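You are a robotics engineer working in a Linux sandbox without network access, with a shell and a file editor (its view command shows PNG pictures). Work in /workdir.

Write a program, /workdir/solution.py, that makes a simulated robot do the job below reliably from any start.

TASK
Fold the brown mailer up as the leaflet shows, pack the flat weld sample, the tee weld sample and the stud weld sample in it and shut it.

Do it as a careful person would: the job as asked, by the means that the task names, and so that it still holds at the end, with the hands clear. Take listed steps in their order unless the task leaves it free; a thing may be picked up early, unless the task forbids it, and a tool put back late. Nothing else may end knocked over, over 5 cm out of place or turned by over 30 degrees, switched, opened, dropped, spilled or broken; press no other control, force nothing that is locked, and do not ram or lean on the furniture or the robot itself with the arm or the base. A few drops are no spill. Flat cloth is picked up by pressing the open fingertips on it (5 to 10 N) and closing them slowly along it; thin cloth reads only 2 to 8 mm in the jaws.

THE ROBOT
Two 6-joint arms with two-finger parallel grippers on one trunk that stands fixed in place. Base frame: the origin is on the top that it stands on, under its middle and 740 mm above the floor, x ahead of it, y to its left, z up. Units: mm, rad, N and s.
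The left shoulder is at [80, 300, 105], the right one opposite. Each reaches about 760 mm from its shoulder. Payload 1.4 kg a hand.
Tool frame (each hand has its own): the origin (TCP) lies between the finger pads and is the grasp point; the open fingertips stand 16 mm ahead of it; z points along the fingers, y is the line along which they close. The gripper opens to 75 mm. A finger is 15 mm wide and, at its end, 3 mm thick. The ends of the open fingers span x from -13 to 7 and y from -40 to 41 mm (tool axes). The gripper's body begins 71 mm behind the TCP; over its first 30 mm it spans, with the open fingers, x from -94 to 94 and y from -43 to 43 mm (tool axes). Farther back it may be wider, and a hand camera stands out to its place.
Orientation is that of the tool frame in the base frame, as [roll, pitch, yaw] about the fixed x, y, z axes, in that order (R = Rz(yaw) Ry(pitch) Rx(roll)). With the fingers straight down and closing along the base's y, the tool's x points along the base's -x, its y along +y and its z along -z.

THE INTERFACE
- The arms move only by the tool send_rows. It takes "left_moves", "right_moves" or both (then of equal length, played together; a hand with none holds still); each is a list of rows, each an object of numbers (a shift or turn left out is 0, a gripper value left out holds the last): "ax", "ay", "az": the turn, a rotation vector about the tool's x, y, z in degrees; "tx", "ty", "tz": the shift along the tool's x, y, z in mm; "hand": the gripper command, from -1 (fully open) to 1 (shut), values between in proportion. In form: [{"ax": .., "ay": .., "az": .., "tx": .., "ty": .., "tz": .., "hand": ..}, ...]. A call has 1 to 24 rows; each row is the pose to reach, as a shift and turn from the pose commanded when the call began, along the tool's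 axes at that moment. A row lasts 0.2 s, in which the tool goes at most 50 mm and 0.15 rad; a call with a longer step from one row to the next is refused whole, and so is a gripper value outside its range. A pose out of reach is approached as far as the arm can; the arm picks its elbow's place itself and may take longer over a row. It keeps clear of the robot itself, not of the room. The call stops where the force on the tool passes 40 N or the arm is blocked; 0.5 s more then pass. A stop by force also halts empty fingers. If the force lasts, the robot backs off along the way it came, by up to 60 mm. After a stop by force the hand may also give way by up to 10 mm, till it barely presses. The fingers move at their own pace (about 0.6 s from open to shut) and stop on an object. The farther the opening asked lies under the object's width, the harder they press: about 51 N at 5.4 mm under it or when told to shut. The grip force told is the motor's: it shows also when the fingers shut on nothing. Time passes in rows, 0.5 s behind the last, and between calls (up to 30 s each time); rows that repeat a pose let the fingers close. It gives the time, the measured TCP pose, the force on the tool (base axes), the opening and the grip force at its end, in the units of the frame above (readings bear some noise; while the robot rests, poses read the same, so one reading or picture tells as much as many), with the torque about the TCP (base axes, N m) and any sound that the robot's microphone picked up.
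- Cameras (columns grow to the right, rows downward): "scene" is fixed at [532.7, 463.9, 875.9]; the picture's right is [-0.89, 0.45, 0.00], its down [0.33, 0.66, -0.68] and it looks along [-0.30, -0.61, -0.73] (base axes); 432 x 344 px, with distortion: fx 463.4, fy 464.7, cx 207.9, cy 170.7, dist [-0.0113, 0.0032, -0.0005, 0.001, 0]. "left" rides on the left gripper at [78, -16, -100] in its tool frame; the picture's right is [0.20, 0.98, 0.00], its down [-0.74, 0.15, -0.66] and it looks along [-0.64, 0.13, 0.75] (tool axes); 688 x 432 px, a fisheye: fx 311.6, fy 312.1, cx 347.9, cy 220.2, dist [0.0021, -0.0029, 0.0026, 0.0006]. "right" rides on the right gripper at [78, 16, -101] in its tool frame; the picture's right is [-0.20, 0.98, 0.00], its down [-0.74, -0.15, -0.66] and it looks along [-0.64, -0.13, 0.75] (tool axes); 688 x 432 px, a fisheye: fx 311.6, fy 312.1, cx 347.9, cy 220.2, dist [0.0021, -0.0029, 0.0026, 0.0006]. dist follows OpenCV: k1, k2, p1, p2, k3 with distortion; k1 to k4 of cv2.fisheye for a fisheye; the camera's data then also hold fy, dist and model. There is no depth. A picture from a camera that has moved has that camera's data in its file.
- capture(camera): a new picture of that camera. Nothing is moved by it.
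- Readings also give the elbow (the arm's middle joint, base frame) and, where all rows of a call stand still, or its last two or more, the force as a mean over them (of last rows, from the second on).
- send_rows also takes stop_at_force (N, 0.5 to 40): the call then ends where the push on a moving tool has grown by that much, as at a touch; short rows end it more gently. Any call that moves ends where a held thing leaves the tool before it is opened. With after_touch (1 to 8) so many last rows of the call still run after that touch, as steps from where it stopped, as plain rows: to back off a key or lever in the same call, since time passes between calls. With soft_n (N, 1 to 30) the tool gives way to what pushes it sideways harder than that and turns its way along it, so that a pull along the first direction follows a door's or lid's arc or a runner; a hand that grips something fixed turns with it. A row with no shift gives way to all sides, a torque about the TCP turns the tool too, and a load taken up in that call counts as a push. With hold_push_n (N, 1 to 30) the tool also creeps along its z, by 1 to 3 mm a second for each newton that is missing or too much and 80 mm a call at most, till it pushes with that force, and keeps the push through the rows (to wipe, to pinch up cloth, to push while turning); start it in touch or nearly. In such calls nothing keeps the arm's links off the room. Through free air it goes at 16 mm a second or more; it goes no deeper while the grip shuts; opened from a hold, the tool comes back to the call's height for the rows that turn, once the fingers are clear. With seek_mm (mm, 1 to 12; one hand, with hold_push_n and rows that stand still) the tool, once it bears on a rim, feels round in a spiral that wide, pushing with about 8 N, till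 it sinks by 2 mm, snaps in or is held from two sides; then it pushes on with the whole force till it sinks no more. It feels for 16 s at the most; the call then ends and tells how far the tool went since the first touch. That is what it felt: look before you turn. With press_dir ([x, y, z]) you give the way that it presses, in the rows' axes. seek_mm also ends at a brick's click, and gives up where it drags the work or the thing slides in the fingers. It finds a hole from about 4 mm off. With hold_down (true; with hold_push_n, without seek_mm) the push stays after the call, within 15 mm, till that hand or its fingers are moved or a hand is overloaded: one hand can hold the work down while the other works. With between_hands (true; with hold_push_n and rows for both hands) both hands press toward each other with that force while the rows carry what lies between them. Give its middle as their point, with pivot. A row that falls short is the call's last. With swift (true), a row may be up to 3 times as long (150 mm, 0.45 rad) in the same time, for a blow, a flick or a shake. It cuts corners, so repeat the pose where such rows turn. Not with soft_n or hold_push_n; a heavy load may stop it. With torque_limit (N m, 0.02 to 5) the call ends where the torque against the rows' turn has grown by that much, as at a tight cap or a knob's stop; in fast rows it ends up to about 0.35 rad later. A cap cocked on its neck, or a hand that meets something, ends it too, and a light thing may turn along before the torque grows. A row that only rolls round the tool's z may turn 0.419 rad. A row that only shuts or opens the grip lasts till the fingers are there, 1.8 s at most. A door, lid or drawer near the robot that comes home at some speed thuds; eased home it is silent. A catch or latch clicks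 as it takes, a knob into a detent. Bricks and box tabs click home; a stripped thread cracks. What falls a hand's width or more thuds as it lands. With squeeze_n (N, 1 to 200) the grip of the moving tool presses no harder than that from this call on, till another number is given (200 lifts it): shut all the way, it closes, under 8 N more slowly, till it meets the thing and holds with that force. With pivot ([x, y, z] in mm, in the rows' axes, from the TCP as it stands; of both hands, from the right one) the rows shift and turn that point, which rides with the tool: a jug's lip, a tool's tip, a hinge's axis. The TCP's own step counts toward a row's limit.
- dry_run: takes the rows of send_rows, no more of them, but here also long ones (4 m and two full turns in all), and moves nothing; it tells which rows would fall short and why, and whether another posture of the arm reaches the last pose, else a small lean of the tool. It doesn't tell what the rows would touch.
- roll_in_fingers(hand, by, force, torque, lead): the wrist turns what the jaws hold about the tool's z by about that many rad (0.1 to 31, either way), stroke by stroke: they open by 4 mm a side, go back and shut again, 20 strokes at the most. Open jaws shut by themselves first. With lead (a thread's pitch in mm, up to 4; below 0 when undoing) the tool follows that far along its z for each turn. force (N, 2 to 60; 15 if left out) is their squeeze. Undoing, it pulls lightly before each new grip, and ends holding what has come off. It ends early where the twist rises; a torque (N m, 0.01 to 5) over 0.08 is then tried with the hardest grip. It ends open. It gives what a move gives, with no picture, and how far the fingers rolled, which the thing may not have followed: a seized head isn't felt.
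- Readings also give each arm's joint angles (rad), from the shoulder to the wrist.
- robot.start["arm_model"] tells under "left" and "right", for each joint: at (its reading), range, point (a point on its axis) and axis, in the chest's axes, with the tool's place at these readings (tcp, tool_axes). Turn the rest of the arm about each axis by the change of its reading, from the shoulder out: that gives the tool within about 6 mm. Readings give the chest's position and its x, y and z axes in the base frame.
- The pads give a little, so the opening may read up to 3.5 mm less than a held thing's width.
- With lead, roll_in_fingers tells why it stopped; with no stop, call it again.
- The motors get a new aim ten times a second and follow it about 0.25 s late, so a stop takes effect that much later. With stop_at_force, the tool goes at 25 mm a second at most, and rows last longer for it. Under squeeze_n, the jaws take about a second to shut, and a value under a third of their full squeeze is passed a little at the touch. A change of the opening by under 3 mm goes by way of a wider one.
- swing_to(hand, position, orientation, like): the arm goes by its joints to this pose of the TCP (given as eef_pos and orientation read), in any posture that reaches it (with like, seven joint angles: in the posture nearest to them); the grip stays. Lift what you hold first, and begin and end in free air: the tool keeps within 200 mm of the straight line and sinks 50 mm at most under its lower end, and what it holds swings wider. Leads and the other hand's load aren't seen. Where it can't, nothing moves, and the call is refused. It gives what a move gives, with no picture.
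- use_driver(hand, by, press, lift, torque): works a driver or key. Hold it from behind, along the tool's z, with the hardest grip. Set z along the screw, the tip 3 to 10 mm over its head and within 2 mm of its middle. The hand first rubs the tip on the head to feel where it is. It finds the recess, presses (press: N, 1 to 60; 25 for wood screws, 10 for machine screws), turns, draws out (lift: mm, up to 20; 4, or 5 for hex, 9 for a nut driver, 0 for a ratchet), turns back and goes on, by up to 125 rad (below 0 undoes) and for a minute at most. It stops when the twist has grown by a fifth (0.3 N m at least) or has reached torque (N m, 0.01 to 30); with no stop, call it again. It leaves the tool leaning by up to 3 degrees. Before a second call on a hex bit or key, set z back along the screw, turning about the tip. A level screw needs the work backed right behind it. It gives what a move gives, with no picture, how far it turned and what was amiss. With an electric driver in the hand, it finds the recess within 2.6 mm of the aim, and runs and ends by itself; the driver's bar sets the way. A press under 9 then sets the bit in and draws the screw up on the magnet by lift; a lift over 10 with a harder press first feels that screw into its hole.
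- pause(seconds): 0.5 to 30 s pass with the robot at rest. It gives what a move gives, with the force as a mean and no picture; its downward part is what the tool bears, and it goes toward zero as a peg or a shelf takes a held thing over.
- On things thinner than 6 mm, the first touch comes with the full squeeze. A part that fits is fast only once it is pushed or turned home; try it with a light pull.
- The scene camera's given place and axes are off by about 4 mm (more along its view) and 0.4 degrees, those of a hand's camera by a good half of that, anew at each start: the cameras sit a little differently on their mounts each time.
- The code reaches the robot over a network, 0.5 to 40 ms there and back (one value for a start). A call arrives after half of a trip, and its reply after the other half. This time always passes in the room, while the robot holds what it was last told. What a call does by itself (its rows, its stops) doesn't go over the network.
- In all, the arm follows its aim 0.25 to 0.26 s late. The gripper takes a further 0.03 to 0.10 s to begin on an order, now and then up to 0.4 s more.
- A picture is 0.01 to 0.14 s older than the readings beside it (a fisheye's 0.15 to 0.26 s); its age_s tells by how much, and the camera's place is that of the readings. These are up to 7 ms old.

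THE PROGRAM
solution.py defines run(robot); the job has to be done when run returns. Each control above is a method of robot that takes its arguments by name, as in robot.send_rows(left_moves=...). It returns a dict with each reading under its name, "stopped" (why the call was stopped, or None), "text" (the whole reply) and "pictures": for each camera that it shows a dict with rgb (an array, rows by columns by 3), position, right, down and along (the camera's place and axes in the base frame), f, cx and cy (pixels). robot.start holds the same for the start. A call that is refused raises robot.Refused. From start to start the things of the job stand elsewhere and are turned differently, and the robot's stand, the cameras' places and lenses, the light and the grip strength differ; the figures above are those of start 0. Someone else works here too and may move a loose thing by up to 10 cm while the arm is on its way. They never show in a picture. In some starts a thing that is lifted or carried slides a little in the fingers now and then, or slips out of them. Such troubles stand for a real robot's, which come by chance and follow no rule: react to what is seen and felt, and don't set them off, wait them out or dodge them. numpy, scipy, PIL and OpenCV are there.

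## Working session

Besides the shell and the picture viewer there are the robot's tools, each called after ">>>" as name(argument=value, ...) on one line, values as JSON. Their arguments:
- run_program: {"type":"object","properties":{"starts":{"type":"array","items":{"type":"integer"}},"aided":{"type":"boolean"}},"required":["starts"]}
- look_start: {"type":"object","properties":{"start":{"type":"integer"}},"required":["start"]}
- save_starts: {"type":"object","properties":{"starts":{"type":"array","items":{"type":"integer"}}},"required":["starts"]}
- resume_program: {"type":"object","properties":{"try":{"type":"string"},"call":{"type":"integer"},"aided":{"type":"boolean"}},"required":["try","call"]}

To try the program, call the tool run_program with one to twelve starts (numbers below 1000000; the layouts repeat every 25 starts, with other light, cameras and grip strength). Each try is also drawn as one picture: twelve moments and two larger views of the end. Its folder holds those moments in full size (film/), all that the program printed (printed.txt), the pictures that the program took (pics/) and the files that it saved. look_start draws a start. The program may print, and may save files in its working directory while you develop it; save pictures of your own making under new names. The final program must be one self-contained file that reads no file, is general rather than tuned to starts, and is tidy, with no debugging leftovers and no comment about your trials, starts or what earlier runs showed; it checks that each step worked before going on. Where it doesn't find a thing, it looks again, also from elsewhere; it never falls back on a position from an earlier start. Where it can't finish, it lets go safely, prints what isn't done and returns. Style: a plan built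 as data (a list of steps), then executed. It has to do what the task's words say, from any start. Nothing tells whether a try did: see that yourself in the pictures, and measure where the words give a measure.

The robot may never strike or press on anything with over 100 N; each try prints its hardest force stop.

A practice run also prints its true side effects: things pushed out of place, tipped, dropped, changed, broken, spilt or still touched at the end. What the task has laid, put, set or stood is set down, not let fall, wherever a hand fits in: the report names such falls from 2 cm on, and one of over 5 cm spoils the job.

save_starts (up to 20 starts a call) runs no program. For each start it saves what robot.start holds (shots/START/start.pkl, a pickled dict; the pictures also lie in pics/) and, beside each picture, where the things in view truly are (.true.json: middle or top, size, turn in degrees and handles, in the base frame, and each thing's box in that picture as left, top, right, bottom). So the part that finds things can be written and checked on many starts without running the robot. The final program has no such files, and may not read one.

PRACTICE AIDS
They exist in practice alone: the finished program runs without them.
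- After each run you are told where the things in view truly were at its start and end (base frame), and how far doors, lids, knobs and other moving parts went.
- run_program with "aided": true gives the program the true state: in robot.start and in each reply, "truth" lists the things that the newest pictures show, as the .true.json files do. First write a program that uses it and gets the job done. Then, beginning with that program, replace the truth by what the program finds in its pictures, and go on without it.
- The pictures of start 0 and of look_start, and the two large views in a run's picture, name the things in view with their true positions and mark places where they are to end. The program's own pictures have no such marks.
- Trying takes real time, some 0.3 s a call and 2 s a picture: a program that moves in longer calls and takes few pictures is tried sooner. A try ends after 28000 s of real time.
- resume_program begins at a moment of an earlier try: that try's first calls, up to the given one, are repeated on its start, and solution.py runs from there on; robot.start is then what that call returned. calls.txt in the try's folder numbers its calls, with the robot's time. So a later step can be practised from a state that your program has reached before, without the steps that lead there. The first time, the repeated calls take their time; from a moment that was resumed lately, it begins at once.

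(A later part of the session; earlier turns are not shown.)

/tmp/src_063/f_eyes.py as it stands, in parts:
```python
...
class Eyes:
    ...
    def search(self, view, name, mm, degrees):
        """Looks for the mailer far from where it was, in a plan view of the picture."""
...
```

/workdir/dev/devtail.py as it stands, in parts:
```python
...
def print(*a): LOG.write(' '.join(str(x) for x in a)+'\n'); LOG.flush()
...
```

```bash
cd /workdir; cat dev/devtail.py; dev/L 063 13 495 770 170
```

```text
# ================= DEV =================
import pickle, os
np.set_printoptions(suppress=True, precision=1, linewidth=200)
LOG=open('log.txt','w')
def print(*a): LOG.write(' '.join(str(x) for x in a)+'\n'); LOG.flush()
NAMES={'front wall':'front','back wall':'back','lid':'lid','tuck flap':'tuck'}
for _s,_n in(('+','right'),('-','left')): NAMES.update({f'{_n} lid wing':'wing'+_s,f'{_n} back ear':'back ear'+_s,f'{_n} front ear':'front ear'+_s,f'{_n} outer wall':'outer'+_s,f'{_n} wall top':'top'+_s,f'{_n} inner wall':'inner'+_s})
CAL={3:dict(right=[0.37,-0.35,1.4,-0.36,0.23,0.03],left=[-1.03,1.58,-1.44,4.2,3.87,0.97])}
class Dev: cap=1950; truth=Mailer(); things={}; seen=set(); shots=[]; marks=[]; calls=0; clock=0; shown={}; V=1; loud=0; tilt=0; z=2
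def note_truth(r):
    if 'truth' not in r: return
    Dev.seen=set()
    place,angles=Dev.truth.place,Dev.truth.angles
    for t in r['truth']:
        n=t['name'].replace('brown mailer ',''); Dev.things[n]=t
        if n in NAMES: angles[NAMES[n]]=t['now']; Dev.seen.add(NAMES[n])
        if n=='brown mailer': place=np.array([*t['centre'][:2],t['yaw']],float); Dev.tilt=t['tilt']; Dev.z=t['centre'][2]; Dev.seen.add('floor')
    Dev.truth=Mailer(place,angles)
def changes():
    out=[]; p=Dev.truth.place; o=Dev.shown.get('p')
    if o is None or np.hypot(*(p-o)[:2])>1.5 or abs(p[2]-o[2])>1.5: Dev.shown['p']=p.copy(); out.append('M%d,%d,%d'%tuple(p))
    if Dev.tilt>1 or Dev.z>3: out.append(f't{Dev.tilt}z{Dev.z:.0f}')
    for n,a in Dev.truth.angles.items():
        if abs(a-Dev.shown.get(n,0))>1.9: Dev.shown[n]=a; out.append(f"{n.replace('front ear','fe').replace('back ear','be')}={a:.0f}")
    for n in('flat','tee','stud'):
        t=Dev.things.get(n+' weld sample')
        if t:
            c=np.array(t['centre']); k=apply(inverse(Dev.truth.frame),c); inside=max(abs(k[0])-80,abs(k[1])-52)<0; c=k if inside else c
            if np.linalg.norm(c-Dev.shown.setdefault(n,c))>3: Dev.shown[n]=c; out.append('%s%s%s/%d/t%d'%(n,'@' if inside else ':',I(c),wrap(t['yaw']-inside*p[2]),t['tilt']))
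    return ' '.join(out)
def I(v): return ','.join('%d'%round(x) for x in v)
_take=Rig.take
def take(s,r):
    Dev.reply=r; Dev.calls+=1; Dev.clock=r['clock']; note_truth(r); n=len(s.sounds); _take(s,r)
    odd=[(k,v) for k,v in r.items() if not k.startswith(('left_','right_','chest','clock','text','stopped','truth','pictures','stops so')) and 'allow a turn' not in k]
    if odd: print('  ',odd)
    return r
Rig.take=take
_send=Rig.send
def send(s,hand,frames,width=None,**o):
    a=s.arms[hand]; g=a.goal; stop=_send(s,hand,frames,width,**o); M=inverse(Dev.truth.frame); c=changes()
    gap=clearance(s.arms['left'].spheres(),s.arms['right'].spheres())
    if Dev.V>1 or c or Dev.loud or stop or gap<10: print(Dev.calls,hand[0],I(apply(M,g[:3,3])),'e',I(M[:3,:3]@(a.tip()[:3,3]-g[:3,3])),'F',I(M[:3,:3]@a.force),'w%.1f/%d'%(a.width,Dev.reply[hand+'_finger_force']),c,'GAP%d'%gap if gap<10 else '',('STOP '+stop[:90]) if stop else '')
    return stop
Rig.send=send
_wait=Rig.wait
def wait(s,t): _wait(s,t); c=changes(); c and print(Dev.calls,'wait',c)
Rig.wait=wait
def mark(job,label):
    rig=job.rig; label and print('==',Dev.calls,label,'t=%.0f'%Dev.clock)
    Dev.marks.append(dict(calls=Dev.calls,clock=Dev.clock,label=label,arms={h:dict(a.__dict__) for h,a in rig.arms.items()},push=dict(rig.push),eyes={k:v for k,v in job.eyes.__dict__.items() if k not in('rig','last')},job={k:v for k,v in job.__dict__.items() if k not in('rig','eyes')},truth=(Dev.truth.place.copy(),dict(Dev.truth.angles)),things=dict(Dev.things)))
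    m=Dev.marks[-1]; m['eyes']['table']=m['eyes']['table'].astype(np.int8)
    with open('marks.pkl','ab') as f: pickle.dump(m,f)
    Dev.marks[:]=[dict(label=label or '')]
def marks_of(run):
    with open(f'/workdir/runs/{run}/marks.pkl','rb') as f:
        while f.peek(1):
            m=pickle.load(f); m['eyes']['table']=m['eyes']['table'].astype(float); yield m
def begin(robot,run=None):
    import glob
    if run: robot.start.setdefault('arm_model',pickle.load(open('/workdir/shots/%d/start.pkl'%(int(run.split('start')[1])%25),'rb'))['arm_model'])
    note_truth(robot.start); job=Dev.job=Job(robot)
    if run:
        m=[m for m in marks_of(run) if m['clock']<robot.start['clock']+.3][-1]
        for h,a in job.rig.arms.items(): a.__dict__.update(m['arms'][h])
        job.rig.push=m['push']; job.eyes.__dict__.update(m['eyes']); job.__dict__.update(m['job']); Dev.calls=m['calls']; Dev.truth=Mailer(*m['truth']); Dev.things=m['things']; note_truth(robot.start); Dev.clock=m['clock']; changes(); job.rig.mailer=job.mailer
    return job
def do(job,steps):
    try:
        for s in steps: getattr(job,s[0])(*s[1:]); mark(job,s[:3])
    except Trouble as e: print('TROUBLE',e); mark(job,'trouble')
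_recover=Job.recover
def recover(s,c): print('TROUBLE recover'); mark(s,None); _recover(s,c); mark(s,'recovered')
Job.recover=recover
def plan(job,first=0,last=99):
    for k,step in list(enumerate(PLAN))[first:last]:
        try: ok=carry_out(job,*step)
        except Exception:
            import traceback; print('TROUBLE CRASH',traceback.format_exc()); ok=False
        if not ok: mark(job,'GAVE UP %d'%k); return False
        mark(job,'%d %s'%(k,step[0]))
    return True
_in=Eyes.samples_in
def samples_in(s,p):
    f=_in(s,p); out=''
    for n,(fit,pl) in f.items():
        k=Dev.things.get(n+' weld sample')
        out+=' %s %.2f'%(n,fit)+(' d'+I([pl[0]-k['centre'][0],pl[1]-k['centre'][1],wrap(pl[2]-k['yaw']-(90 if n=='tee' else 0),PERIOD[n])]) if k else '')
    print(Dev.calls,'samples',out); return f
Eyes.samples_in=samples_in
_etake=Eyes.take
def etake(s,cam):
    rig=s.rig; real=rig.robot; got=[]
    class Spy:
        def __getattr__(_,k): return getattr(real,k)
        def capture(_,**k): got.append(real.capture(**k)); return got[0]
    rig.robot=Spy()
    try: v=_etake(s,cam)
    finally: rig.robot=real
    r=got[0]; Dev.calls+=1; note_truth(r)
    Dev.shots.append(dict(call=Dev.calls,cam=cam,pic={k:v for k,v in r['pictures'][cam].items() if k!='rgb'},q={h:a.joints.copy() for h,a in rig.arms.items()},w={h:a.width for h,a in rig.arms.items()},truth=(Dev.truth.place.copy(),dict(Dev.truth.angles)),seen=set(Dev.seen),things=dict(Dev.things),prior=(s.state.copy(),s.doubt.copy()),cases=list(s.cases),warm=v.warm))
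    pickle.dump(Dev.shots,open('shots.pkl','wb'))
    if Dev.clock>Dev.cap: raise SystemError('time cap')
    return v
Eyes.take=etake
_look=Eyes.look
def look(s,cam,*a,**k):
    ok=_look(s,cam,*a,**k); m=s.mailer; T=Dev.truth; Dev.shots[-1]['post']=(s.state.copy(),ok)
    bad=' '.join('%s:%.0f/%.0f'%(n,m.angles[n],T.angles[n]) for n in HINGES if n in Dev.seen and abs(m.angles[n]-T.angles[n])>2.5)
    d=m.place-T.place; d[2]=wrap(d[2])
    print(Dev.calls,'look',cam[0],'' if ok else 'FAILED','s%d'%s.support,'d',I(d),bad,changes()); mark(Dev.job,None); return ok
Eyes.look=look

def which(robot): 
    S=[pickle.load(open('/workdir/shots/%d/start.pkl'%n,'rb')) for n in range(25)]
    return min(range(25),key=lambda n:sum(np.abs(np.subtract(S[n][k],robot.start[k])).sum() for k in('left_eef_pos','right_eef_pos')))

def replay(job,step,n=1):
    """the first n calls of a step were already made in the resumed try"""
    rig=job.rig; real=rig.robot; left=[n]
    class Stub:
        def send_rows(s,**k):
            if not left[0]: raise StopIteration
            left[0]-=1; return real.start
    rig.robot=Stub()
    try: getattr(job,step[0])(*step[1:])
    except StopIteration: pass
    rig.robot=real
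    for a in rig.arms.values(): a.goal=a.tip(a.solve(a.commanded,a.joints)[0]); print('# sync',np.round(apart(a.commanded,a.tcp),1))

import time
_route=Rig.route
def route(s,hand,last,over,width):
    t=time.process_time(); w=_route(s,hand,last,over,width); t=time.process_time()-t
    o=np.vstack([POLE,s.arms[other(hand)].spheres()]); m=min(s.margin(hand,q,width,o) for q in w)
    if t>1.5 or m<8: print('# route',hand[0],len(w),'rows margin %d, %.1fs'%(m,t))
    return w
Rig.route=route

def _loud(name):
    f=getattr(Job,name)
    def g(*a):
        print('--',Dev.calls,name); Dev.loud=1
        try: return f(*a)
        finally: Dev.loud=0
    setattr(Job,name,g)
for _n in('roll_in','lower_lid','press_lid'): _loud(_n)
495 look r s135 d 1,0,0 back ear+:93/89 top+:-3/1 inner+:41/37 top-:-2/1 
== 495 13 fold the second front ear t=866
500 look l s199 d 1,1,0 top+:-3/1 inner+:41/37 inner-:41/39 
502 l 26,-57,40 e 2,2,0 F -7,-7,1 w2.6/23 M273,-2,91 
505 l 26,-51,40 e 1,0,0 F -7,3,2 w2.6/23 M272,-11,160 
509 look l s273 d 0,0,0 top+:-3/1 inner+:41/37 
514 look r s290 d 0,-1,0 top+:-3/1 inner+:41/37 top-:-2/1 
519 r 21,-55,40 e 2,2,-3 F 3,1,0 w2.3/51 M268,-26,-129 
523 look r s321 d 0,0,0 top+:-3/1 inner+:41/37 top-:-2/1 
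527 look r s258 d 0,1,0 top+:-3/1 inner+:40/37 
531 r 80,81,28 e 3,2,-2 F 3,-3,1 w2.0/50 M264,-30,-128 
532 r 83,32,32 e 0,-4,0 F 2,-4,14 w2.3/51 M257,-22,-126 back=89 
533 r 88,31,32 e 0,-4,-1 F 3,-5,23 w2.3/50 be+=80 
537 look l s165 d 1,2,0 back ear+:77/80 top+:-3/1 inner+:40/37 top-:-2/1 inner-:42/39 
540 l -190,-10,17 e 1,-1,2 F 0,-1,6 w29.0/9 inner-=42 
541 l -157,-13,37 e 0,2,3 F 1,-7,5 w3.0/8 M259,-23,-126 top-=2 inner-=87 
543 l -107,-13,103 e -6,1,0 F -5,-2,2 w3.3/11 outer-=68 top-=-1 inner-=23 
544 wait inner-=20
545 l -137,-13,87 e -3,1,0 F -1,1,3 w2.6/8 outer-=44 inner-=42 
546 l -137,-11,87 e -2,1,0 F 0,1,3 w50.5/0 outer-=37 
549 look l s218 d 0,2,0 back ear+:77/80 top+:-3/1 inner+:40/37 
553 l -91,-8,72 e 0,1,-3 F -4,5,-1 w0.0/35 outer-=90 top-=1 
557 l -90,-8,71 e 2,0,1 F -2,4,3 w0.0/34 top-=4 inner-=56 
558 l -89,-8,71 e 4,-1,0 F -3,1,5 w0.0/34 top-=7 inner-=58 
559 l -87,-8,71 e 3,-2,0 F -6,4,10 w0.0/34 top-=11 
560 l -84,-8,69 e 3,-1,1 F -7,0,11 w0.0/34 top-=21 
561 l -83,-8,67 e 3,-2,2 F -5,0,11 w0.0/35 top-=34 
562 l -82,-8,65 e 3,-1,3 F -4,3,13 w0.0/35 top-=48 inner-=51 
564 l -112,-8,125 e 1,7,3 F 0,-2,-1 w0.0/34 top-=26 inner-=45 
566 look l s63 d -1,0,0 back ear+:77/80 top+:-3/1 inner+:40/37 top-:43/26 
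-- 566 roll_in
567 l -112,-8,135 e 2,2,2 F 1,-4,-3 w0.0/35 
568 l -140,-6,135 e -1,-2,-3 F -3,5,1 w56.8/0 
569 l -140,-6,73 e -1,-4,0 F 1,0,2 w56.8/0 outer-=52 
570 l -140,-6,73 e -2,2,0 F 0,0,2 w56.8/0 
571 l -140,-6,73 e 0,1,-1 F 0,-2,3 w56.8/0 
572 l -70,-6,49 e 0,-1,-1 F -5,1,2 w56.1/1 outer-=90 top-=35 inner-=62 
573 l -65,0,30 e -1,2,-1 F -3,-3,2 w55.1/1 top-=44 inner-=80 
574 l -67,4,22 e -1,0,-2 F -3,-3,-1 w46.2/2 M258,-23,-124 outer-=86 top-=47 inner-=93 
575 l -67,4,22 e 0,0,-1 F 0,2,0 w48.2/2 fe-=89 top-=45 
576 l -83,6,13 e 2,-1,-1 F -2,-6,1 w13.5/4 be+=82 outer-=90 top-=50 inner-=124 
577 l -83,6,13 e 0,-1,-1 F -1,-5,0 w9.2/20 top-=57 
578 l -83,6,7 e -1,-9,-5 F -1,-4,24 w9.2/20 top-=60 inner-=119 
579 l -83,6,7 e -1,-9,-5 F 2,1,27 w8.9/51 
581 l -85,-3,2 e 0,7,7 F -1,-8,15 w8.6/50 
582 l -85,-3,2 e 4,5,4 F -1,-1,4 w14.9/1 inner-=115 
583 l -83,6,13 e 1,-2,-4 F 2,5,-2 w14.5/1 top-=56 inner-=118 
584 l -83,6,13 e 0,-2,-4 F 2,2,-6 w9.2/42 top-=59 inner-=121 
585 l -83,6,7 e -2,-8,-6 F 1,2,16 w9.9/4 top-=61 inner-=119 
586 l -83,6,7 e -3,-8,-6 F 4,3,15 w9.2/51 
588 l -85,-2,1 e 2,4,3 F -2,-8,5 w8.9/51 
589 l -85,-2,1 e 2,5,4 F 0,2,2 w14.9/0 top-=58 
590 l -82,6,13 e 1,-3,-3 F -1,1,-4 w12.9/1 top-=55 
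591 l -82,6,13 e -1,-3,-3 F -1,0,0 w9.2/17 top-=58 inner-=121 
592 l -82,6,7 e -3,-10,-8 F 0,-1,21 w9.2/17 top-=61 inner-=119 
593 l -82,6,7 e -4,-10,-8 F 2,1,22 w8.9/50 
595 l -85,-6,-1 e 1,8,7 F -2,-10,13 w8.6/50 
596 l -85,-6,-1 e 0,9,8 F 0,0,1 w14.9/0 top-=57 
597 l -82,6,13 e 0,-2,-2 F 2,6,-1 w14.2/1 top-=55 
598 l -82,6,13 e 0,-2,-2 F -1,0,0 w10.9/4 top-=57 inner-=121 
599 l -82,6,7 e -2,-10,-6 F 0,2,21 w9.2/17 top-=61 inner-=119 
600 l -82,6,7 e -4,-9,-6 F 3,-4,21 w8.9/51 
602 l -86,-5,1 e 1,7,7 F -1,-11,15 w8.6/50 
603 l -86,-5,1 e 1,8,9 F 0,1,3 w14.9/0 inner-=116 
604 l -82,6,13 e 0,-2,-2 F 1,6,-2 w14.2/1 top-=57 
605 l -82,6,13 e -2,-2,-3 F 0,-4,1 w9.6/10 top-=59 inner-=120 
606 l -82,6,7 e -2,-8,-7 F 0,1,17 w9.6/11 
607 l -82,6,7 e -2,-8,-7 F 0,0,18 w8.9/51 top-=62 inner-=118 
609 l -84,-3,0 e 1,6,4 F -2,-4,5 w8.9/50 
610 l -84,-3,0 e 1,6,5 F 0,1,1 w14.9/0 top-=57 
611 l -82,6,13 e 0,-2,-3 F 0,0,-5 w14.2/1 
612 l -82,6,13 e -1,-2,-4 F 0,1,0 w11.2/4 inner-=121 
613 l -82,6,7 e -2,-12,-8 F -1,1,20 w9.6/19 top-=60 
614 l -82,6,7 e -2,-11,-8 F -1,3,21 w8.9/50 
616 l -84,-6,-1 e 0,6,4 F -5,-6,11 w8.9/51 inner-=119 
617 l -84,-6,-1 e -1,7,5 F -2,-3,11 w14.5/0 
618 l -73,-3,37 e -2,2,-2 F -1,6,-2 w37.6/1 outer-=86 top-=41 inner-=97 
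619 l -100,-31,86 e 4,9,4 F 2,-1,-2 w37.3/0 M255,-23,-121 outer-=52 top-=35 inner-=71 
620 l -100,-31,110 e 3,7,2 F 1,1,-2 w37.3/0 back=91 
# route l 13 rows margin -2, 0.0s
621 l -84,1,110 e 4,0,2 F -2,-7,-3 w60.4/0 lid=-4 
622 l -84,1,108 e 2,-1,3 F -1,-3,1 w60.4/0 
624 look l s-250 d 2,2,-1 lid:-0/-4 back ear+:77/84 top+:-3/1 inner+:40/37 top-:48/35 inner-:64/71 
-- 624 roll_in
625 l -83,2,135 e 2,0,0 F -2,-6,-3 w60.4/0 
# route l 14 rows margin 2, 0.0s
626 l -136,-4,135 e 0,-2,-3 F -3,5,1 w57.4/0 
627 l -136,-4,73 e 3,-6,-1 F -1,0,3 w57.4/0 
628 l -136,-4,73 e -1,1,-2 F 4,-4,0 w57.4/0 
629 l -136,-4,73 e -1,1,0 F -1,2,-2 w57.4/0 
630 l -73,-4,49 e -1,1,2 F -3,-1,3 w56.4/0 outer-=82 
631 l -68,1,30 e 0,4,3 F -1,-1,0 w56.4/0 top-=40 inner-=83 
632 l -70,3,22 e 0,3,3 F 0,-1,2 w45.9/1 outer-=85 inner-=96 
633 l -70,3,22 e 1,2,1 F -2,-3,2 w47.9/0 
634 l -70,3,22 e 1,2,1 F -1,-1,3 w47.9/0 
635 l -70,3,22 e 1,1,0 F -1,5,2 w47.9/0 
636 l -86,6,13 e 2,-1,1 F -2,-6,2 w13.9/1 M253,-23,-120 be+=85 outer-=90 top-=51 inner-=123 
637 l -86,6,13 e 1,-1,1 F -1,-7,0 w10.9/7 top-=55 
638 l -86,6,7 e 0,-9,-6 F 1,4,14 w10.6/4 top-=59 inner-=120 
639 l -86,6,7 e -1,-8,-6 F 4,1,14 w9.2/44 
641 l -86,-1,1 e 0,4,3 F -2,-5,1 w9.2/43 
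642 l -86,-1,1 e 0,5,4 F 0,-1,0 w15.2/0 
643 l -85,7,13 e 1,-1,-3 F 0,0,-4 w15.2/0 inner-=117 
644 l -85,7,13 e 0,-1,-3 F 0,0,1 w10.2/4 inner-=120 
645 l -85,7,7 e 0,-10,-8 F 0,0,17 w10.2/4 
646 l -85,7,7 e -1,-10,-8 F 1,0,18 w9.2/47 
648 l -86,-3,-1 e 2,6,5 F -1,-5,6 w9.2/47 top-=61 
649 l -86,-3,-1 e 2,7,7 F 1,2,2 w15.2/0 top-=58 inner-=118 
650 l -85,7,13 e 1,-2,-4 F 2,0,-5 w15.2/0 
651 l -85,7,13 e -1,-2,-3 F 2,1,0 w9.9/6 inner-=121 
652 l -85,7,7 e -2,-10,-7 F 4,3,14 w10.2/10 top-=60 
653 l -85,7,7 e -2,-10,-7 F 9,6,14 w9.2/50 inner-=118 
654 wait M253,-21,-120
655 l -87,-3,0 e 1,6,4 F 4,3,10 w8.9/50 
656 l -87,-3,0 e 1,7,5 F 0,-1,0 w14.9/0 
657 l -84,7,13 e -1,-2,-3 F -2,1,-5 w12.5/0 top-=58 
658 l -84,7,13 e -2,-3,-3 F 0,0,0 w9.6/6 
659 l -84,7,7 e -2,-10,-6 F 3,5,14 w9.9/8 top-=61 
660 l -84,7,7 e -3,-11,-6 F 5,5,15 w9.2/51 
662 l -87,-3,0 e 2,5,4 F 3,6,5 w8.9/50 
663 l -87,-3,0 e 2,6,5 F 0,2,2 w14.9/0 
664 l -84,7,13 e 0,-3,-3 F 3,5,0 w14.2/0 top-=57 
665 l -84,7,13 e -2,-3,-3 F -1,-4,0 w9.6/12 inner-=121 
666 l -83,8,7 e -3,-10,-7 F 3,2,18 w9.6/13 top-=60 
667 l -83,8,7 e -3,-10,-7 F 3,3,19 w8.9/51 inner-=118 
669 l -87,-2,0 e 1,6,5 F 4,-2,5 w8.9/50 
670 l -87,-2,0 e 1,7,6 F 0,0,1 w14.9/0 
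671 l -83,8,13 e 0,-3,-3 F 1,0,-4 w14.9/1 top-=58 inner-=116 
672 l -83,8,13 e -1,-3,-3 F 0,0,0 w9.9/5 inner-=120 
673 l -83,8,7 e -2,-11,-7 F 2,3,15 w9.9/6 top-=60 
674 l -83,8,7 e -2,-10,-7 F 2,1,17 w8.9/51 
676 l -86,-3,0 e 1,5,4 F 0,-4,6 w8.9/50 
677 l -86,-3,0 e 0,7,5 F 0,-1,1 w14.9/0 inner-=118 
678 l -74,0,37 e -2,-2,-3 F 1,6,0 w37.6/0 outer-=85 top-=44 inner-=95 
679 l -100,-32,86 e -2,3,-2 F 1,0,-2 w37.6/0 M251,-20,-119 outer-=52 top-=35 inner-=72 
680 l -100,-32,110 e 0,4,1 F 1,0,-3 w37.6/0 
# route l 13 rows margin 0, 0.0s
681 l -85,1,110 e 5,0,1 F -1,-6,-3 w59.7/0 
682 l -85,1,108 e 2,-3,1 F -1,2,3 w59.7/0 
684 look l s16 d 2,2,0 back ear+:77/86 top+:-3/1 inner+:40/37 top-:48/35 inner-:64/72 
-- 684 roll_in
685 l -84,0,135 e 3,2,-1 F -1,-7,-3 w59.7/0 
# route l 14 rows margin 2, 0.0s
686 l -137,-7,135 e 0,-3,-3 F -2,4,1 w57.8/0 
687 l -137,-7,73 e 0,-6,-2 F 1,0,2 w57.8/0 
688 l -137,-7,73 e -1,1,-1 F -1,1,2 w57.8/0 
689 l -73,-7,49 e 0,1,-1 F -4,2,3 w56.4/0 outer-=84 
690 l -68,-1,30 e 2,5,4 F -3,-2,2 w56.1/0 wing-=-3 outer-=90 inner-=84 
691 l -70,1,22 e 2,5,3 F -1,2,1 w45.9/0 top-=38 inner-=98 
692 l -70,1,22 e 2,4,3 F -1,-2,0 w48.2/0 inner-=96 
693 l -70,1,22 e 1,5,2 F 1,1,3 w47.9/0 
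694 l -71,2,22 e 2,1,1 F 0,1,-1 w47.9/0 
695 l -86,4,13 e 3,-2,-1 F 2,2,1 w14.2/1 top-=52 inner-=122 
696 l -86,4,13 e 1,-2,-2 F 0,1,1 w11.6/6 top-=54 
697 l -85,5,13 e -1,-1,-2 F 3,-6,-1 w8.6/51 top-=57 
699 l -86,3,11 e 0,0,0 F 3,0,0 w8.6/50 
700 l -86,3,11 e 2,-2,-1 F 0,-2,0 w14.9/0 inner-=118 
701 l -85,5,13 e 1,-3,-2 F 3,5,0 w14.9/0 
702 l -85,5,13 e -1,-4,-3 F 1,0,1 w9.2/21 inner-=121 
703 l -85,5,7 e -2,-11,-7 F 1,-4,28 w9.2/21 top-=60 
704 l -85,5,7 e -3,-11,-7 F 5,-4,30 w8.9/50 inner-=118 
706 l -87,-7,0 e 2,7,8 F 4,0,15 w8.9/51 
707 l -87,-7,0 e 4,4,5 F -2,-3,4 w15.2/2 inner-=114 
708 l -85,5,13 e 0,-6,-4 F 0,-1,-4 w14.2/0 top-=58 inner-=117 
709 l -85,5,13 e -1,-7,-4 F 2,7,0 w9.6/12 inner-=121 
710 l -85,5,7 e -3,-14,-10 F 3,4,20 w9.9/9 top-=60 
711 l -85,5,7 e -3,-14,-10 F 5,3,20 w9.2/50 inner-=118 
713 l -88,-9,-3 e 2,6,6 F 0,-1,14 w8.9/50 
714 l -88,-9,-3 e 0,6,6 F -1,-1,13 w14.9/0 
715 l -85,5,13 e 0,-6,-3 F -2,-3,-2 w15.2/0 inner-=116 
716 l -85,5,13 e -1,-6,-3 F 3,5,0 w9.9/6 inner-=119 
717 l -84,5,7 e -1,-14,-9 F 1,4,20 w9.9/7 
718 l -84,5,7 e -2,-14,-9 F 2,3,18 w9.2/48 
720 l -86,-9,-2 e 1,6,5 F -3,-8,16 w9.2/48 
 [('left hand out of reach, approached as far as the arm can', "row 1 (row 1: the arm can't take that pose from this posture; short by 0.0 mm and 0.052 rad)")]
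721 l -86,-9,-2 e 1,7,8 F -1,-2,2 w15.2/0 STOP row 1 (row 1: the arm can't take that pose from this posture; short by 0.0 mm and 0.052 ra
722 l -84,5,13 e 0,-7,-8 F 2,5,2 w14.9/0 
723 l -84,5,13 e -1,-7,-8 F 1,2,4 w10.2/8 
724 l -84,5,7 e -3,-14,-12 F 1,1,32 w10.2/8 
725 l -84,5,7 e -3,-14,-12 F 4,0,31 w9.6/47 
727 l -87,-9,-5 e 1,4,4 F 4,5,30 w9.6/47 
728 l -87,-9,-5 e 2,6,4 F -2,-3,24 w15.2/0 
729 l -84,5,13 e 0,-7,-8 F -2,-3,-1 w13.9/0 top-=58 inner-=117 
730 l -84,5,13 e 0,-8,-8 F 0,1,0 w10.2/6 inner-=120 
731 l -84,5,7 e -2,-15,-12 F -1,-10,33 w10.2/6 
732 l -84,5,7 e -3,-15,-12 F 4,-1,37 w9.6/49 top-=60 
734 l -87,-10,-5 e 1,3,2 F 2,2,30 w9.2/49 
735 l -86,-11,-5 e 0,5,3 F -4,-8,29 w15.2/0 
736 l -74,-4,37 e -2,-13,-12 F 2,6,1 w37.3/0 outer-=87 top-=46 inner-=100 
737 l -100,-35,86 e -1,-4,-10 F 1,-1,-2 w37.3/0 M248,-20,-117 be+=87 outer-=53 top-=35 inner-=73 
738 l -100,-35,110 e -1,-6,-10 F 2,1,-2 w37.3/0 
# route l 13 rows margin -1, 0.0s
 [('left hand out of reach, approached as far as the arm can', 'row 9 (row 9: the arm would meet the other arm; short by 2.0 mm and 0.052 rad)')]
739 l -86,-2,110 e 1,-28,-7 F -1,-6,-3 w60.4/0 GAP-2 STOP row 9 (row 9: the arm would meet the other arm; short by 2.0 mm and 0.052 rad)
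740 l -86,-30,140 e 1,6,0 F -1,-5,-2 w60.4/0 
# route l 5 rows margin -1, 0.0s
741 l -86,-2,110 e 0,1,1 F -2,-7,-3 w60.4/0 
742 l -86,-2,108 e 0,1,3 F -1,0,2 w60.4/0 
744 look l s27 d 0,3,-2 back ear+:77/87 top+:-3/0 inner+:40/37 top-:48/35 inner-:65/73 
-- 744 roll_in
745 l -86,-2,135 e 2,3,-1 F -2,-4,-3 w60.4/0 lid=-1 
# route l 15 rows margin 4, 0.0s
746 l -137,-4,135 e -1,-3,-3 F -2,4,1 w57.4/0 
747 l -137,-4,73 e 1,-5,-4 F 1,0,2 w57.4/0 
748 l -137,-4,73 e -1,0,-1 F 2,-2,0 w57.4/0 
749 l -73,-6,49 e -2,0,2 F -4,3,1 w56.1/0 outer-=82 
750 l -67,0,30 e 1,4,4 F -2,-5,0 w56.1/0 outer-=89 inner-=84 
751 l -69,2,22 e 0,3,4 F -1,-6,0 w48.5/0 top-=38 inner-=95 
752 l -69,2,22 e 1,3,3 F -1,0,4 w48.5/0 
753 l -69,2,22 e 1,1,1 F -2,-6,1 w48.5/1 
754 l -84,3,13 e 2,1,-1 F -3,-4,-1 w14.5/1 top-=52 inner-=122 
755 l -84,3,13 e 0,1,-2 F 2,5,1 w11.6/5 top-=54 
756 l -84,3,13 e -1,1,-2 F 3,1,0 w8.6/51 top-=57 
758 l -86,3,11 e 0,0,0 F 0,-8,4 w8.6/51 
759 l -86,3,11 e 0,1,0 F 1,0,1 w14.5/0 inner-=119 
760 l -84,3,13 e -1,0,-2 F 4,5,1 w14.5/0 
761 l -84,3,13 e -2,0,-3 F -1,-3,1 w8.9/25 inner-=121 
762 l -84,3,7 e -3,-8,-6 F 2,1,23 w9.2/25 top-=60 
763 l -84,3,7 e -4,-8,-6 F 3,-2,21 w8.9/50 
764 wait inner-=119
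765 l -87,-6,1 e 1,7,6 F 0,-10,16 w8.6/50 
 [('left hand out of reach, approached as far as the arm can', "row 1 (row 1: the arm can't take that pose from this posture; short by 0.0 mm and 0.052 rad)")]
766 l -87,-8,1 e 1,9,9 F 0,-1,0 w14.5/0 inner-=116 STOP row 1 (row 1: the arm can't take that pose from this posture; short by 0.0 mm and 0.052 ra
767 l -84,0,13 e -2,-4,-8 F 2,4,5 w14.5/0 inner-=118 
768 l -83,1,13 e -1,-4,-8 F 1,1,4 w9.9/10 
769 l -84,0,7 e -3,-12,-11 F 1,0,30 w9.9/10 
770 l -83,1,7 e -3,-12,-12 F 1,1,30 w9.2/51 
```

```bash
cd /workdir; cat > /tmp/pr.py <<'EOF'
import re,glob,sys
for d in sorted(glob.glob('/workdir/runs/063_start*'),key=lambda s:int(s.split('start')[1])):
    L=[re.sub(r' +',' ',l.rstrip()) for l in open(d+'/log.txt')]
    idx=[i for i,l in enumerate(L) if l.startswith('--') and 'roll_in' in l]
    for i in idx:
        blk=L[i-11:i]
        if not any('w0.0' in l and re.search(r'top.=',l) for l in blk): continue
        print('##',d.split('_')[-1])
        for l in blk:
            if 'w0.0' in l and re.search(r'(top|outer).=',l): print('  ',re.sub(r'w0.0/\d+ ','',l)[:90])
            elif 'wait' in l: print('  ',l[:60])
            elif 'look' in l and l is blk[-1]: print('  ',' '.join(re.findall(r' d \S+|top.:\S+|inner.:\S+',l)))
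EOF
python3 /tmp/pr.py
```

```text
## start2
   618 l -89,-9,72 e -2,0,-3 F -2,2,-1 outer-=90
   622 l -88,-8,71 e 1,0,0 F -3,5,2 top-=3 inner-=52
   623 l -87,-8,71 e 2,-2,-1 F -5,1,7 top-=10 inner-=56
   624 l -85,-6,71 e 3,-2,-2 F -8,3,13 M261,-24,-130 top-=24 inner-=59
   625 l -83,-6,69 e 2,-2,0 F -9,2,13 be-=92 top-=30
   626 l -82,-7,67 e 3,-2,0 F -6,3,12 top-=54 inner-=47
   627 l -82,-7,65 e 3,-2,0 F -4,4,12 top-=78
   629 l -112,-6,125 e 3,6,0 F 1,-4,-2 outer-=52 top-=46
    d 0,1,-1 top+:-3/1 inner+:42/39 inner-:50/47
## start2
   744 r 90,-10,72 e 0,-2,1 F 4,4,1 be+=89 outer+=89
   745 r 88,-10,71 e -1,-1,0 F 4,5,3 top+=4 inner+=47
   746 r 88,-10,71 e -2,-2,0 F 5,5,6 top+=8 inner+=55
   747 r 85,-10,71 e -1,-3,-1 F 7,4,10 be+=91 outer+=90 top+=14
   748 r 83,-10,69 e -2,-3,0 F 6,0,11 be+=94 fe+=99 top+=26
   749 r 82,-10,67 e -2,-3,1 F 6,1,12 top+=39 inner+=53
   750 r 81,-10,65 e -2,-2,2 F 4,0,13 top+=50 inner+=43
   751 wait top+=53 inner+=40
   752 r 111,-10,125 e 2,6,2 F -1,-5,-2 top+=29 inner+=37
    d -2,0,0 top+:44/29 inner+:41/37
## start4
   455 l -89,-7,72 e -2,1,-4 F -6,5,0 outer-=90
   459 l -88,-7,71 e 3,2,1 F -3,1,2 top-=4 inner-=53
   460 l -87,-7,71 e 3,1,0 F -4,3,7 top-=9 inner-=56
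   461 l -85,-7,71 e 2,1,0 F -8,3,14 top-=15
   462 l -83,-7,69 e 3,0,0 F -8,3,14 top-=37 inner-=54
   463 l -81,-7,67 e 3,0,1 F -5,-3,11 top-=54 inner-=44
   464 l -81,-7,65 e 4,1,0 F -4,0,12 top-=80
   466 l -111,-5,125 e 3,6,1 F 2,-3,-1 M257,-15,-125 outer-=52 top-=47
    d 0,-2,0 top+:-4/1 inner+:47/42
## start4
   576 r 91,-8,72 e 1,-3,-2 F 5,4,1 be+=90 outer+=90
   578 r 89,-8,71 e -1,-1,-1 F 8,3,6 top+=9 inner+=50
   579 r 88,-8,71 e -2,-1,-2 F 9,2,12 be+=95 fe+=100 top+=21
   580 r 86,-8,71 e -5,-2,-5 F 6,1,12 be+=98 fe+=108 top+=66 inner+=41
   581 r 84,-8,69 e -4,-2,-4 F 8,1,14 top+=74
   582 r 82,-8,67 e -3,-2,-3 F 8,-2,17 top+=78 inner+=38
   583 r 82,-8,65 e -2,-2,-2 F 8,-1,22 top+=81 inner+=33
   585 r 113,-9,125 e -5,5,-4 F -2,-5,-1 top+=48
    d 1,-1,-1 top+:45/48 inner+:40/34 top-:91/94
## start6
   411 l -91,-9,72 e -1,-1,-1 F -4,4,0 outer-=88
   412 l -89,-9,71 e 2,-2,0 F -5,4,5 outer-=90 top-=7 inner-=39
   413 l -88,-9,71 e 3,-3,-1 F -6,4,7 top-=14 inner-=48
   414 l -86,-9,71 e 4,-4,-2 F -7,0,10 top-=32 inner-=43
   415 l -84,-9,69 e 5,-4,-2 F -7,0,9 top-=56 inner-=29
   416 l -82,-9,67 e 4,-4,-2 F -6,2,9 top-=75
   417 l -81,-9,65 e 4,-3,-1 F -6,0,15 top-=80
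   419 l -111,-8,125 e 0,7,0 F 1,-5,-2 top-=47
    d -2,0,-1 top+:-4/1 inner+:44/39 inner-:33/28
## start6
   499 r 89,-7,72 e 2,-2,-2 F 4,3,0 be+=89 outer+=90
   501 r 87,-8,71 e 0,0,-1 F 6,3,6 top+=8 inner+=47
   502 r 86,-8,71 e 0,0,-2 F 6,2,10 be+=92 fe+=93 top+=14 inner+=51
   503 r 84,-8,71 e -1,0,-2 F 8,0,12 be+=95 fe+=102 top+=34 inner+=47
   504 r 82,-8,69 e -2,-1,-3 F 5,2,10 fe+=104 top+=60 inner+=35
   505 r 81,-8,67 e -2,0,-2 F 7,3,11 top+=75
   506 r 80,-8,65 e -1,0,-1 F 5,1,16 top+=81
   508 r 110,-7,125 e 2,9,0 F -2,-5,-1 top+=47
    d -1,2,0 inner+:41/35
## start8
   520 l -90,-8,72 e -1,0,-3 F -4,3,-1 outer-=90
   522 l -88,-8,71 e 2,1,-1 F -4,1,2 top-=7 inner-=49
   523 l -87,-8,71 e 2,0,-1 F -6,4,9 top-=12 inner-=52
   524 l -86,-9,71 e 2,-1,-2 F -7,2,11 be-=91 top-=28
   525 l -84,-9,69 e 3,-1,-2 F -8,4,11 top-=51 inner-=36
   526 l -82,-9,67 e 3,-1,-2 F -5,3,9 top-=74
   527 l -81,-9,65 e 2,-1,-1 F -5,0,11 top-=80
   529 l -111,-9,125 e 0,8,1 F 1,-4,-3 top-=47
    d -2,-1,0 top+:-2/1 inner+:44/42 inner-:39/35
## start8
   640 r 90,-9,72 e 2,-1,-4 F 4,3,1 be+=89 outer+=90
   644 r 89,-9,71 e -2,1,1 F 4,3,4 top+=4 inner+=52
   645 r 88,-9,71 e -2,1,0 F 6,3,10 top+=11 inner+=54
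   646 r 86,-9,71 e -3,0,-1 F 8,2,13 be+=93 fe+=96 top+=25
   647 r 83,-9,69 e -3,0,0 F 7,2,14 fe+=100 top+=39 inner+=50
   648 r 82,-9,67 e -3,0,0 F 4,1,13 top+=57 inner+=41
   649 r 81,-9,65 e -3,1,1 F 4,3,12 top+=78
   651 r 111,-9,125 e 0,6,-1 F -1,-4,-2 outer+=52 top+=46
   652 wait fe+=91
    d 0,0,0 inner+:44/41
## start9
   486 l -89,-9,72 e -3,0,-4 F -5,5,0 outer-=89
   489 l -87,-9,71 e 2,1,1 F -3,4,3 top-=6 inner-=51
   490 l -86,-9,71 e 2,0,0 F -6,5,9 top-=10 inner-=55
   491 l -84,-9,71 e 2,-1,-1 F -7,1,12 top-=19
   492 l -82,-9,69 e 3,-1,0 F -8,2,13 top-=36 inner-=53
   493 l -80,-9,67 e 3,-1,-1 F -6,2,11 top-=63 inner-=42
   494 l -79,-9,65 e 3,-1,0 F -4,3,12 top-=78
   496 l -109,-9,125 e 1,8,2 F 2,-6,-2 outer-=52 top-=46
    d -2,-1,0 top+:-5/1 inner+:45/39 inner-:45/41
## start10
   557 l -92,-9,72 e -2,-1,1 F -6,4,0 outer-=86
   558 l -89,-9,71 e -1,-1,0 F -2,0,0 outer-=90 top-=3 inner-=36
   559 l -88,-9,71 e -1,-1,-2 F -5,5,7 top-=9 inner-=41
   560 l -86,-9,71 e 0,-2,-2 F -7,3,10 top-=20 inner-=48
   561 l -84,-9,69 e 1,-2,-2 F -7,3,12 top-=42 inner-=41
   562 l -83,-9,67 e 0,-2,-1 F -4,-2,9 top-=58 inner-=32
   563 l -82,-9,65 e 0,-1,0 F -3,-1,9 top-=77
   565 l -112,-9,125 e -2,4,1 F 0,-2,-3 top-=45
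    d -1,1,0 top+:-3/1 inner+:42/38 inner-:36/32
## start10
   646 r 90,-9,72 e 0,-3,-3 F 8,3,0 be+=90 outer+=90 top+=4
   649 r 87,-9,71 e -1,2,0 F 6,3,4 top+=9 inner+=44
   650 r 86,-9,71 e -1,2,-1 F 8,2,11 top+=15 inner+=49
   651 r 84,-9,71 e -2,1,-2 F 7,2,12 be+=94 fe+=99 top+=35 inner+=44
   652 r 82,-9,69 e -3,1,-2 F 7,3,12 fe+=101 top+=58 inner+=30
   653 r 80,-9,67 e -3,1,-2 F 5,4,12 top+=77
   654 r 80,-9,65 e -2,1,-1 F 5,0,17 top+=81
   656 r 110,-9,125 e -3,8,0 F -2,-4,-1 top+=48
    d -2,1,0 top+:44/48 inner+:34/29
## start11
   555 l -90,-10,72 e -2,-1,-4 F -4,6,2 outer-=89
   558 l -89,-10,71 e 2,1,0 F -3,2,3 top-=4 inner-=54
   559 l -88,-10,71 e 3,0,-1 F -6,4,9 top-=9 inner-=57
   560 l -86,-10,71 e 3,0,-1 F -6,3,13 top-=22 inner-=62
   561 l -83,-10,69 e 3,0,-1 F -7,-2,13 be-=93 top-=39 inner-=52
   562 l -82,-10,67 e 4,0,-1 F -6,2,12 top-=64 inner-=49
   563 l -81,-10,65 e 4,0,0 F -5,1,13 top-=80
   565 l -111,-10,125 e 1,8,0 F 2,-5,-2 outer-=52 top-=47
    d -1,0,0 top+:-2/1 inner+:46/42
## start11
   664 r 91,-10,72 e 1,-1,-1 F 3,2,2 be+=89 outer+=88
   666 r 89,-10,71 e 0,0,0 F 4,3,4 outer+=90 top+=5 inner+=39
   667 r 88,-10,71 e -2,-1,-1 F 5,1,6 top+=12 inner+=51
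   668 r 86,-10,71 e -2,-2,-1 F 5,-1,10 be+=93 fe+=96 top+=20
   669 r 84,-10,69 e -3,-2,-1 F 8,4,12 fe+=100 top+=36 inner+=49
   670 r 82,-10,67 e -3,-1,-1 F 6,-1,10 top+=58 inner+=34
   671 r 81,-10,65 e -3,-1,0 F 6,3,11 top+=77
   672 wait top+=79
   673 r 111,-10,125 e 0,7,0 F 0,-2,-2 top+=45
    d -1,0,0 inner+:37/34
## start13
   553 l -91,-8,72 e 0,1,-3 F -4,5,-1 outer-=90 top-=1
   557 l -90,-8,71 e 2,0,1 F -2,4,3 top-=4 inner-=56
   558 l -89,-8,71 e 4,-1,0 F -3,1,5 top-=7 inner-=58
   559 l -87,-8,71 e 3,-2,0 F -6,4,10 top-=11
   560 l -84,-8,69 e 3,-1,1 F -7,0,11 top-=21
   561 l -83,-8,67 e 3,-2,2 F -5,0,11 top-=34
   562 l -82,-8,65 e 3,-1,3 F -4,3,13 top-=48 inner-=51
   564 l -112,-8,125 e 1,7,3 F 0,-2,-1 top-=26 inner-=45
    d -1,0,0 top+:-3/1 inner+:40/37 top-:43/26
## start14
   430 l -91,-7,72 e -1,0,-4 F -5,5,-1 outer-=90
   433 l -89,-7,71 e 3,1,0 F -3,3,4 top-=5 inner-=52
   434 l -88,-7,71 e 3,0,0 F -7,5,8 top-=10 inner-=55
   435 l -86,-7,71 e 2,0,-1 F -8,4,14 top-=18
   436 l -84,-7,69 e 3,0,0 F -7,1,13 be-=92 top-=37 inner-=53
   437 l -82,-7,67 e 3,0,0 F -6,1,13 top-=54 inner-=44
   438 l -82,-7,65 e 4,0,0 F -4,3,15 top-=80
   440 l -112,-7,125 e 1,5,0 F 2,-6,-3 outer-=52 top-=47
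    d 0,-1,0 top+:-4/1 inner+:45/41
## start14
   529 r 91,-8,72 e 3,-3,1 F 1,-3,-1 be+=89 outer+=86
   530 r 91,-8,72 e 0,-2,1 F 0,-3,2 outer+=88
   531 r 88,-8,71 e -2,-1,0 F 5,3,6 outer+=90 top+=6 inner+=51
   532 r 88,-8,71 e -2,-2,-1 F 7,1,11 be+=92 top+=13
   533 r 85,-8,71 e -3,-2,-1 F 8,2,16 be+=95 fe+=100 top+=30 inner+=53
   534 r 83,-8,69 e -5,-3,-2 F 6,4,11 fe+=105 top+=69 inner+=42
   535 r 82,-8,67 e -4,-2,-1 F 6,-1,12 top+=76
   536 r 81,-8,65 e -3,-2,0 F 5,1,16 top+=80
   538 r 111,-8,125 e 2,9,2 F -2,-5,-2 top+=47
    d 0,2,0 inner+:45/42
## start18
   502 l -89,-8,72 e -1,0,-4 F -6,5,0 outer-=90
   505 l -88,-8,71 e 3,2,1 F -3,4,3 top-=5 inner-=52
   506 l -87,-8,71 e 3,1,0 F -4,4,7 top-=10 inner-=55
   507 l -85,-8,71 e 3,1,0 F -8,3,13 top-=22
   508 l -83,-8,69 e 4,1,0 F -8,2,15 top-=39 inner-=51
   509 l -81,-8,67 e 4,1,0 F -5,1,10 top-=62 inner-=43
   510 l -80,-8,65 e 4,1,1 F -3,4,12 top-=77
   511 wait top-=79
   512 l -110,-8,125 e 2,6,2 F 2,-5,-2 top-=46
    d 0,-1,0 top+:-2/1 inner+:40/37 inner-:46/43
## start18
   618 r 91,-10,72 e 2,-3,-5 F 5,3,0 outer+=89
   621 r 88,-10,71 e -1,2,0 F 6,4,5 be+=91 top+=9 inner+=43
   622 r 87,-10,71 e -1,2,-1 F 8,1,10 fe+=93 top+=16 inner+=48
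   623 r 85,-10,71 e -2,1,-2 F 7,2,11 be+=94 fe+=98 top+=35 inner+=44
   624 r 83,-10,69 e -2,1,-1 F 7,3,11 fe+=100 top+=54 inner+=31
   625 r 82,-10,67 e -3,1,-1 F 5,4,10 top+=74
   626 r 81,-9,65 e -2,1,0 F 6,2,13 top+=80
   628 r 111,-10,125 e -2,7,2 F -3,-4,-2 top+=47
    d 0,0,-1 inner+:33/29 top-:91/94
## start24
   572 l -90,-9,72 e 0,-1,-1 F -4,5,0 outer-=88
   573 l -88,-9,71 e 2,-1,-1 F -3,0,2 outer-=90 top-=6 inner-=49
   574 l -88,-9,71 e 3,-1,-1 F -5,4,8 top-=10 inner-=53
   575 l -85,-9,71 e 3,-2,-2 F -8,3,12 be-=98 fe-=93 top-=23
   576 l -83,-9,69 e 5,-2,-2 F -8,1,12 be-=104 fe-=95 top-=48 inner-=39
   577 l -82,-9,67 e 5,-2,-2 F -6,1,11 top-=75
   578 l -81,-9,65 e 4,-2,-1 F -5,2,15 top-=79
   580 l -111,-9,125 e 1,6,-1 F 0,1,-1 top-=47
    d -1,0,0 top+:-3/1 inner+:41/38 inner-:43/38
## start24
   668 r 91,-11,72 e 1,-3,-2 F 5,4,0 be+=89 outer+=89
   671 r 89,-11,71 e -1,1,0 F 3,2,2 top+=4 inner+=49
   672 r 88,-11,71 e -2,1,-1 F 5,3,7 be+=95 fe+=95 outer+=91 top+=9 inner+=54
   673 r 86,-11,71 e -2,1,-1 F 6,-2,11 be+=111 fe+=112 top+=15
   674 r 84,-11,69 e -3,0,-1 F 7,2,13 be+=116 fe+=116 top+=31
   675 r 83,-11,67 e -4,0,-1 F 6,2,11 be+=118 fe+=119 top+=58 inner+=41
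   676 r 82,-11,65 e -4,1,0 F 4,-1,14 top+=74 inner+=31
   677 wait be+=116 fe+=117
   678 r 112,-11,125 e 0,9,2 F -2,-5,-3 top+=43 inner+=36
    d -1,-1,0 inner+:39/36
```

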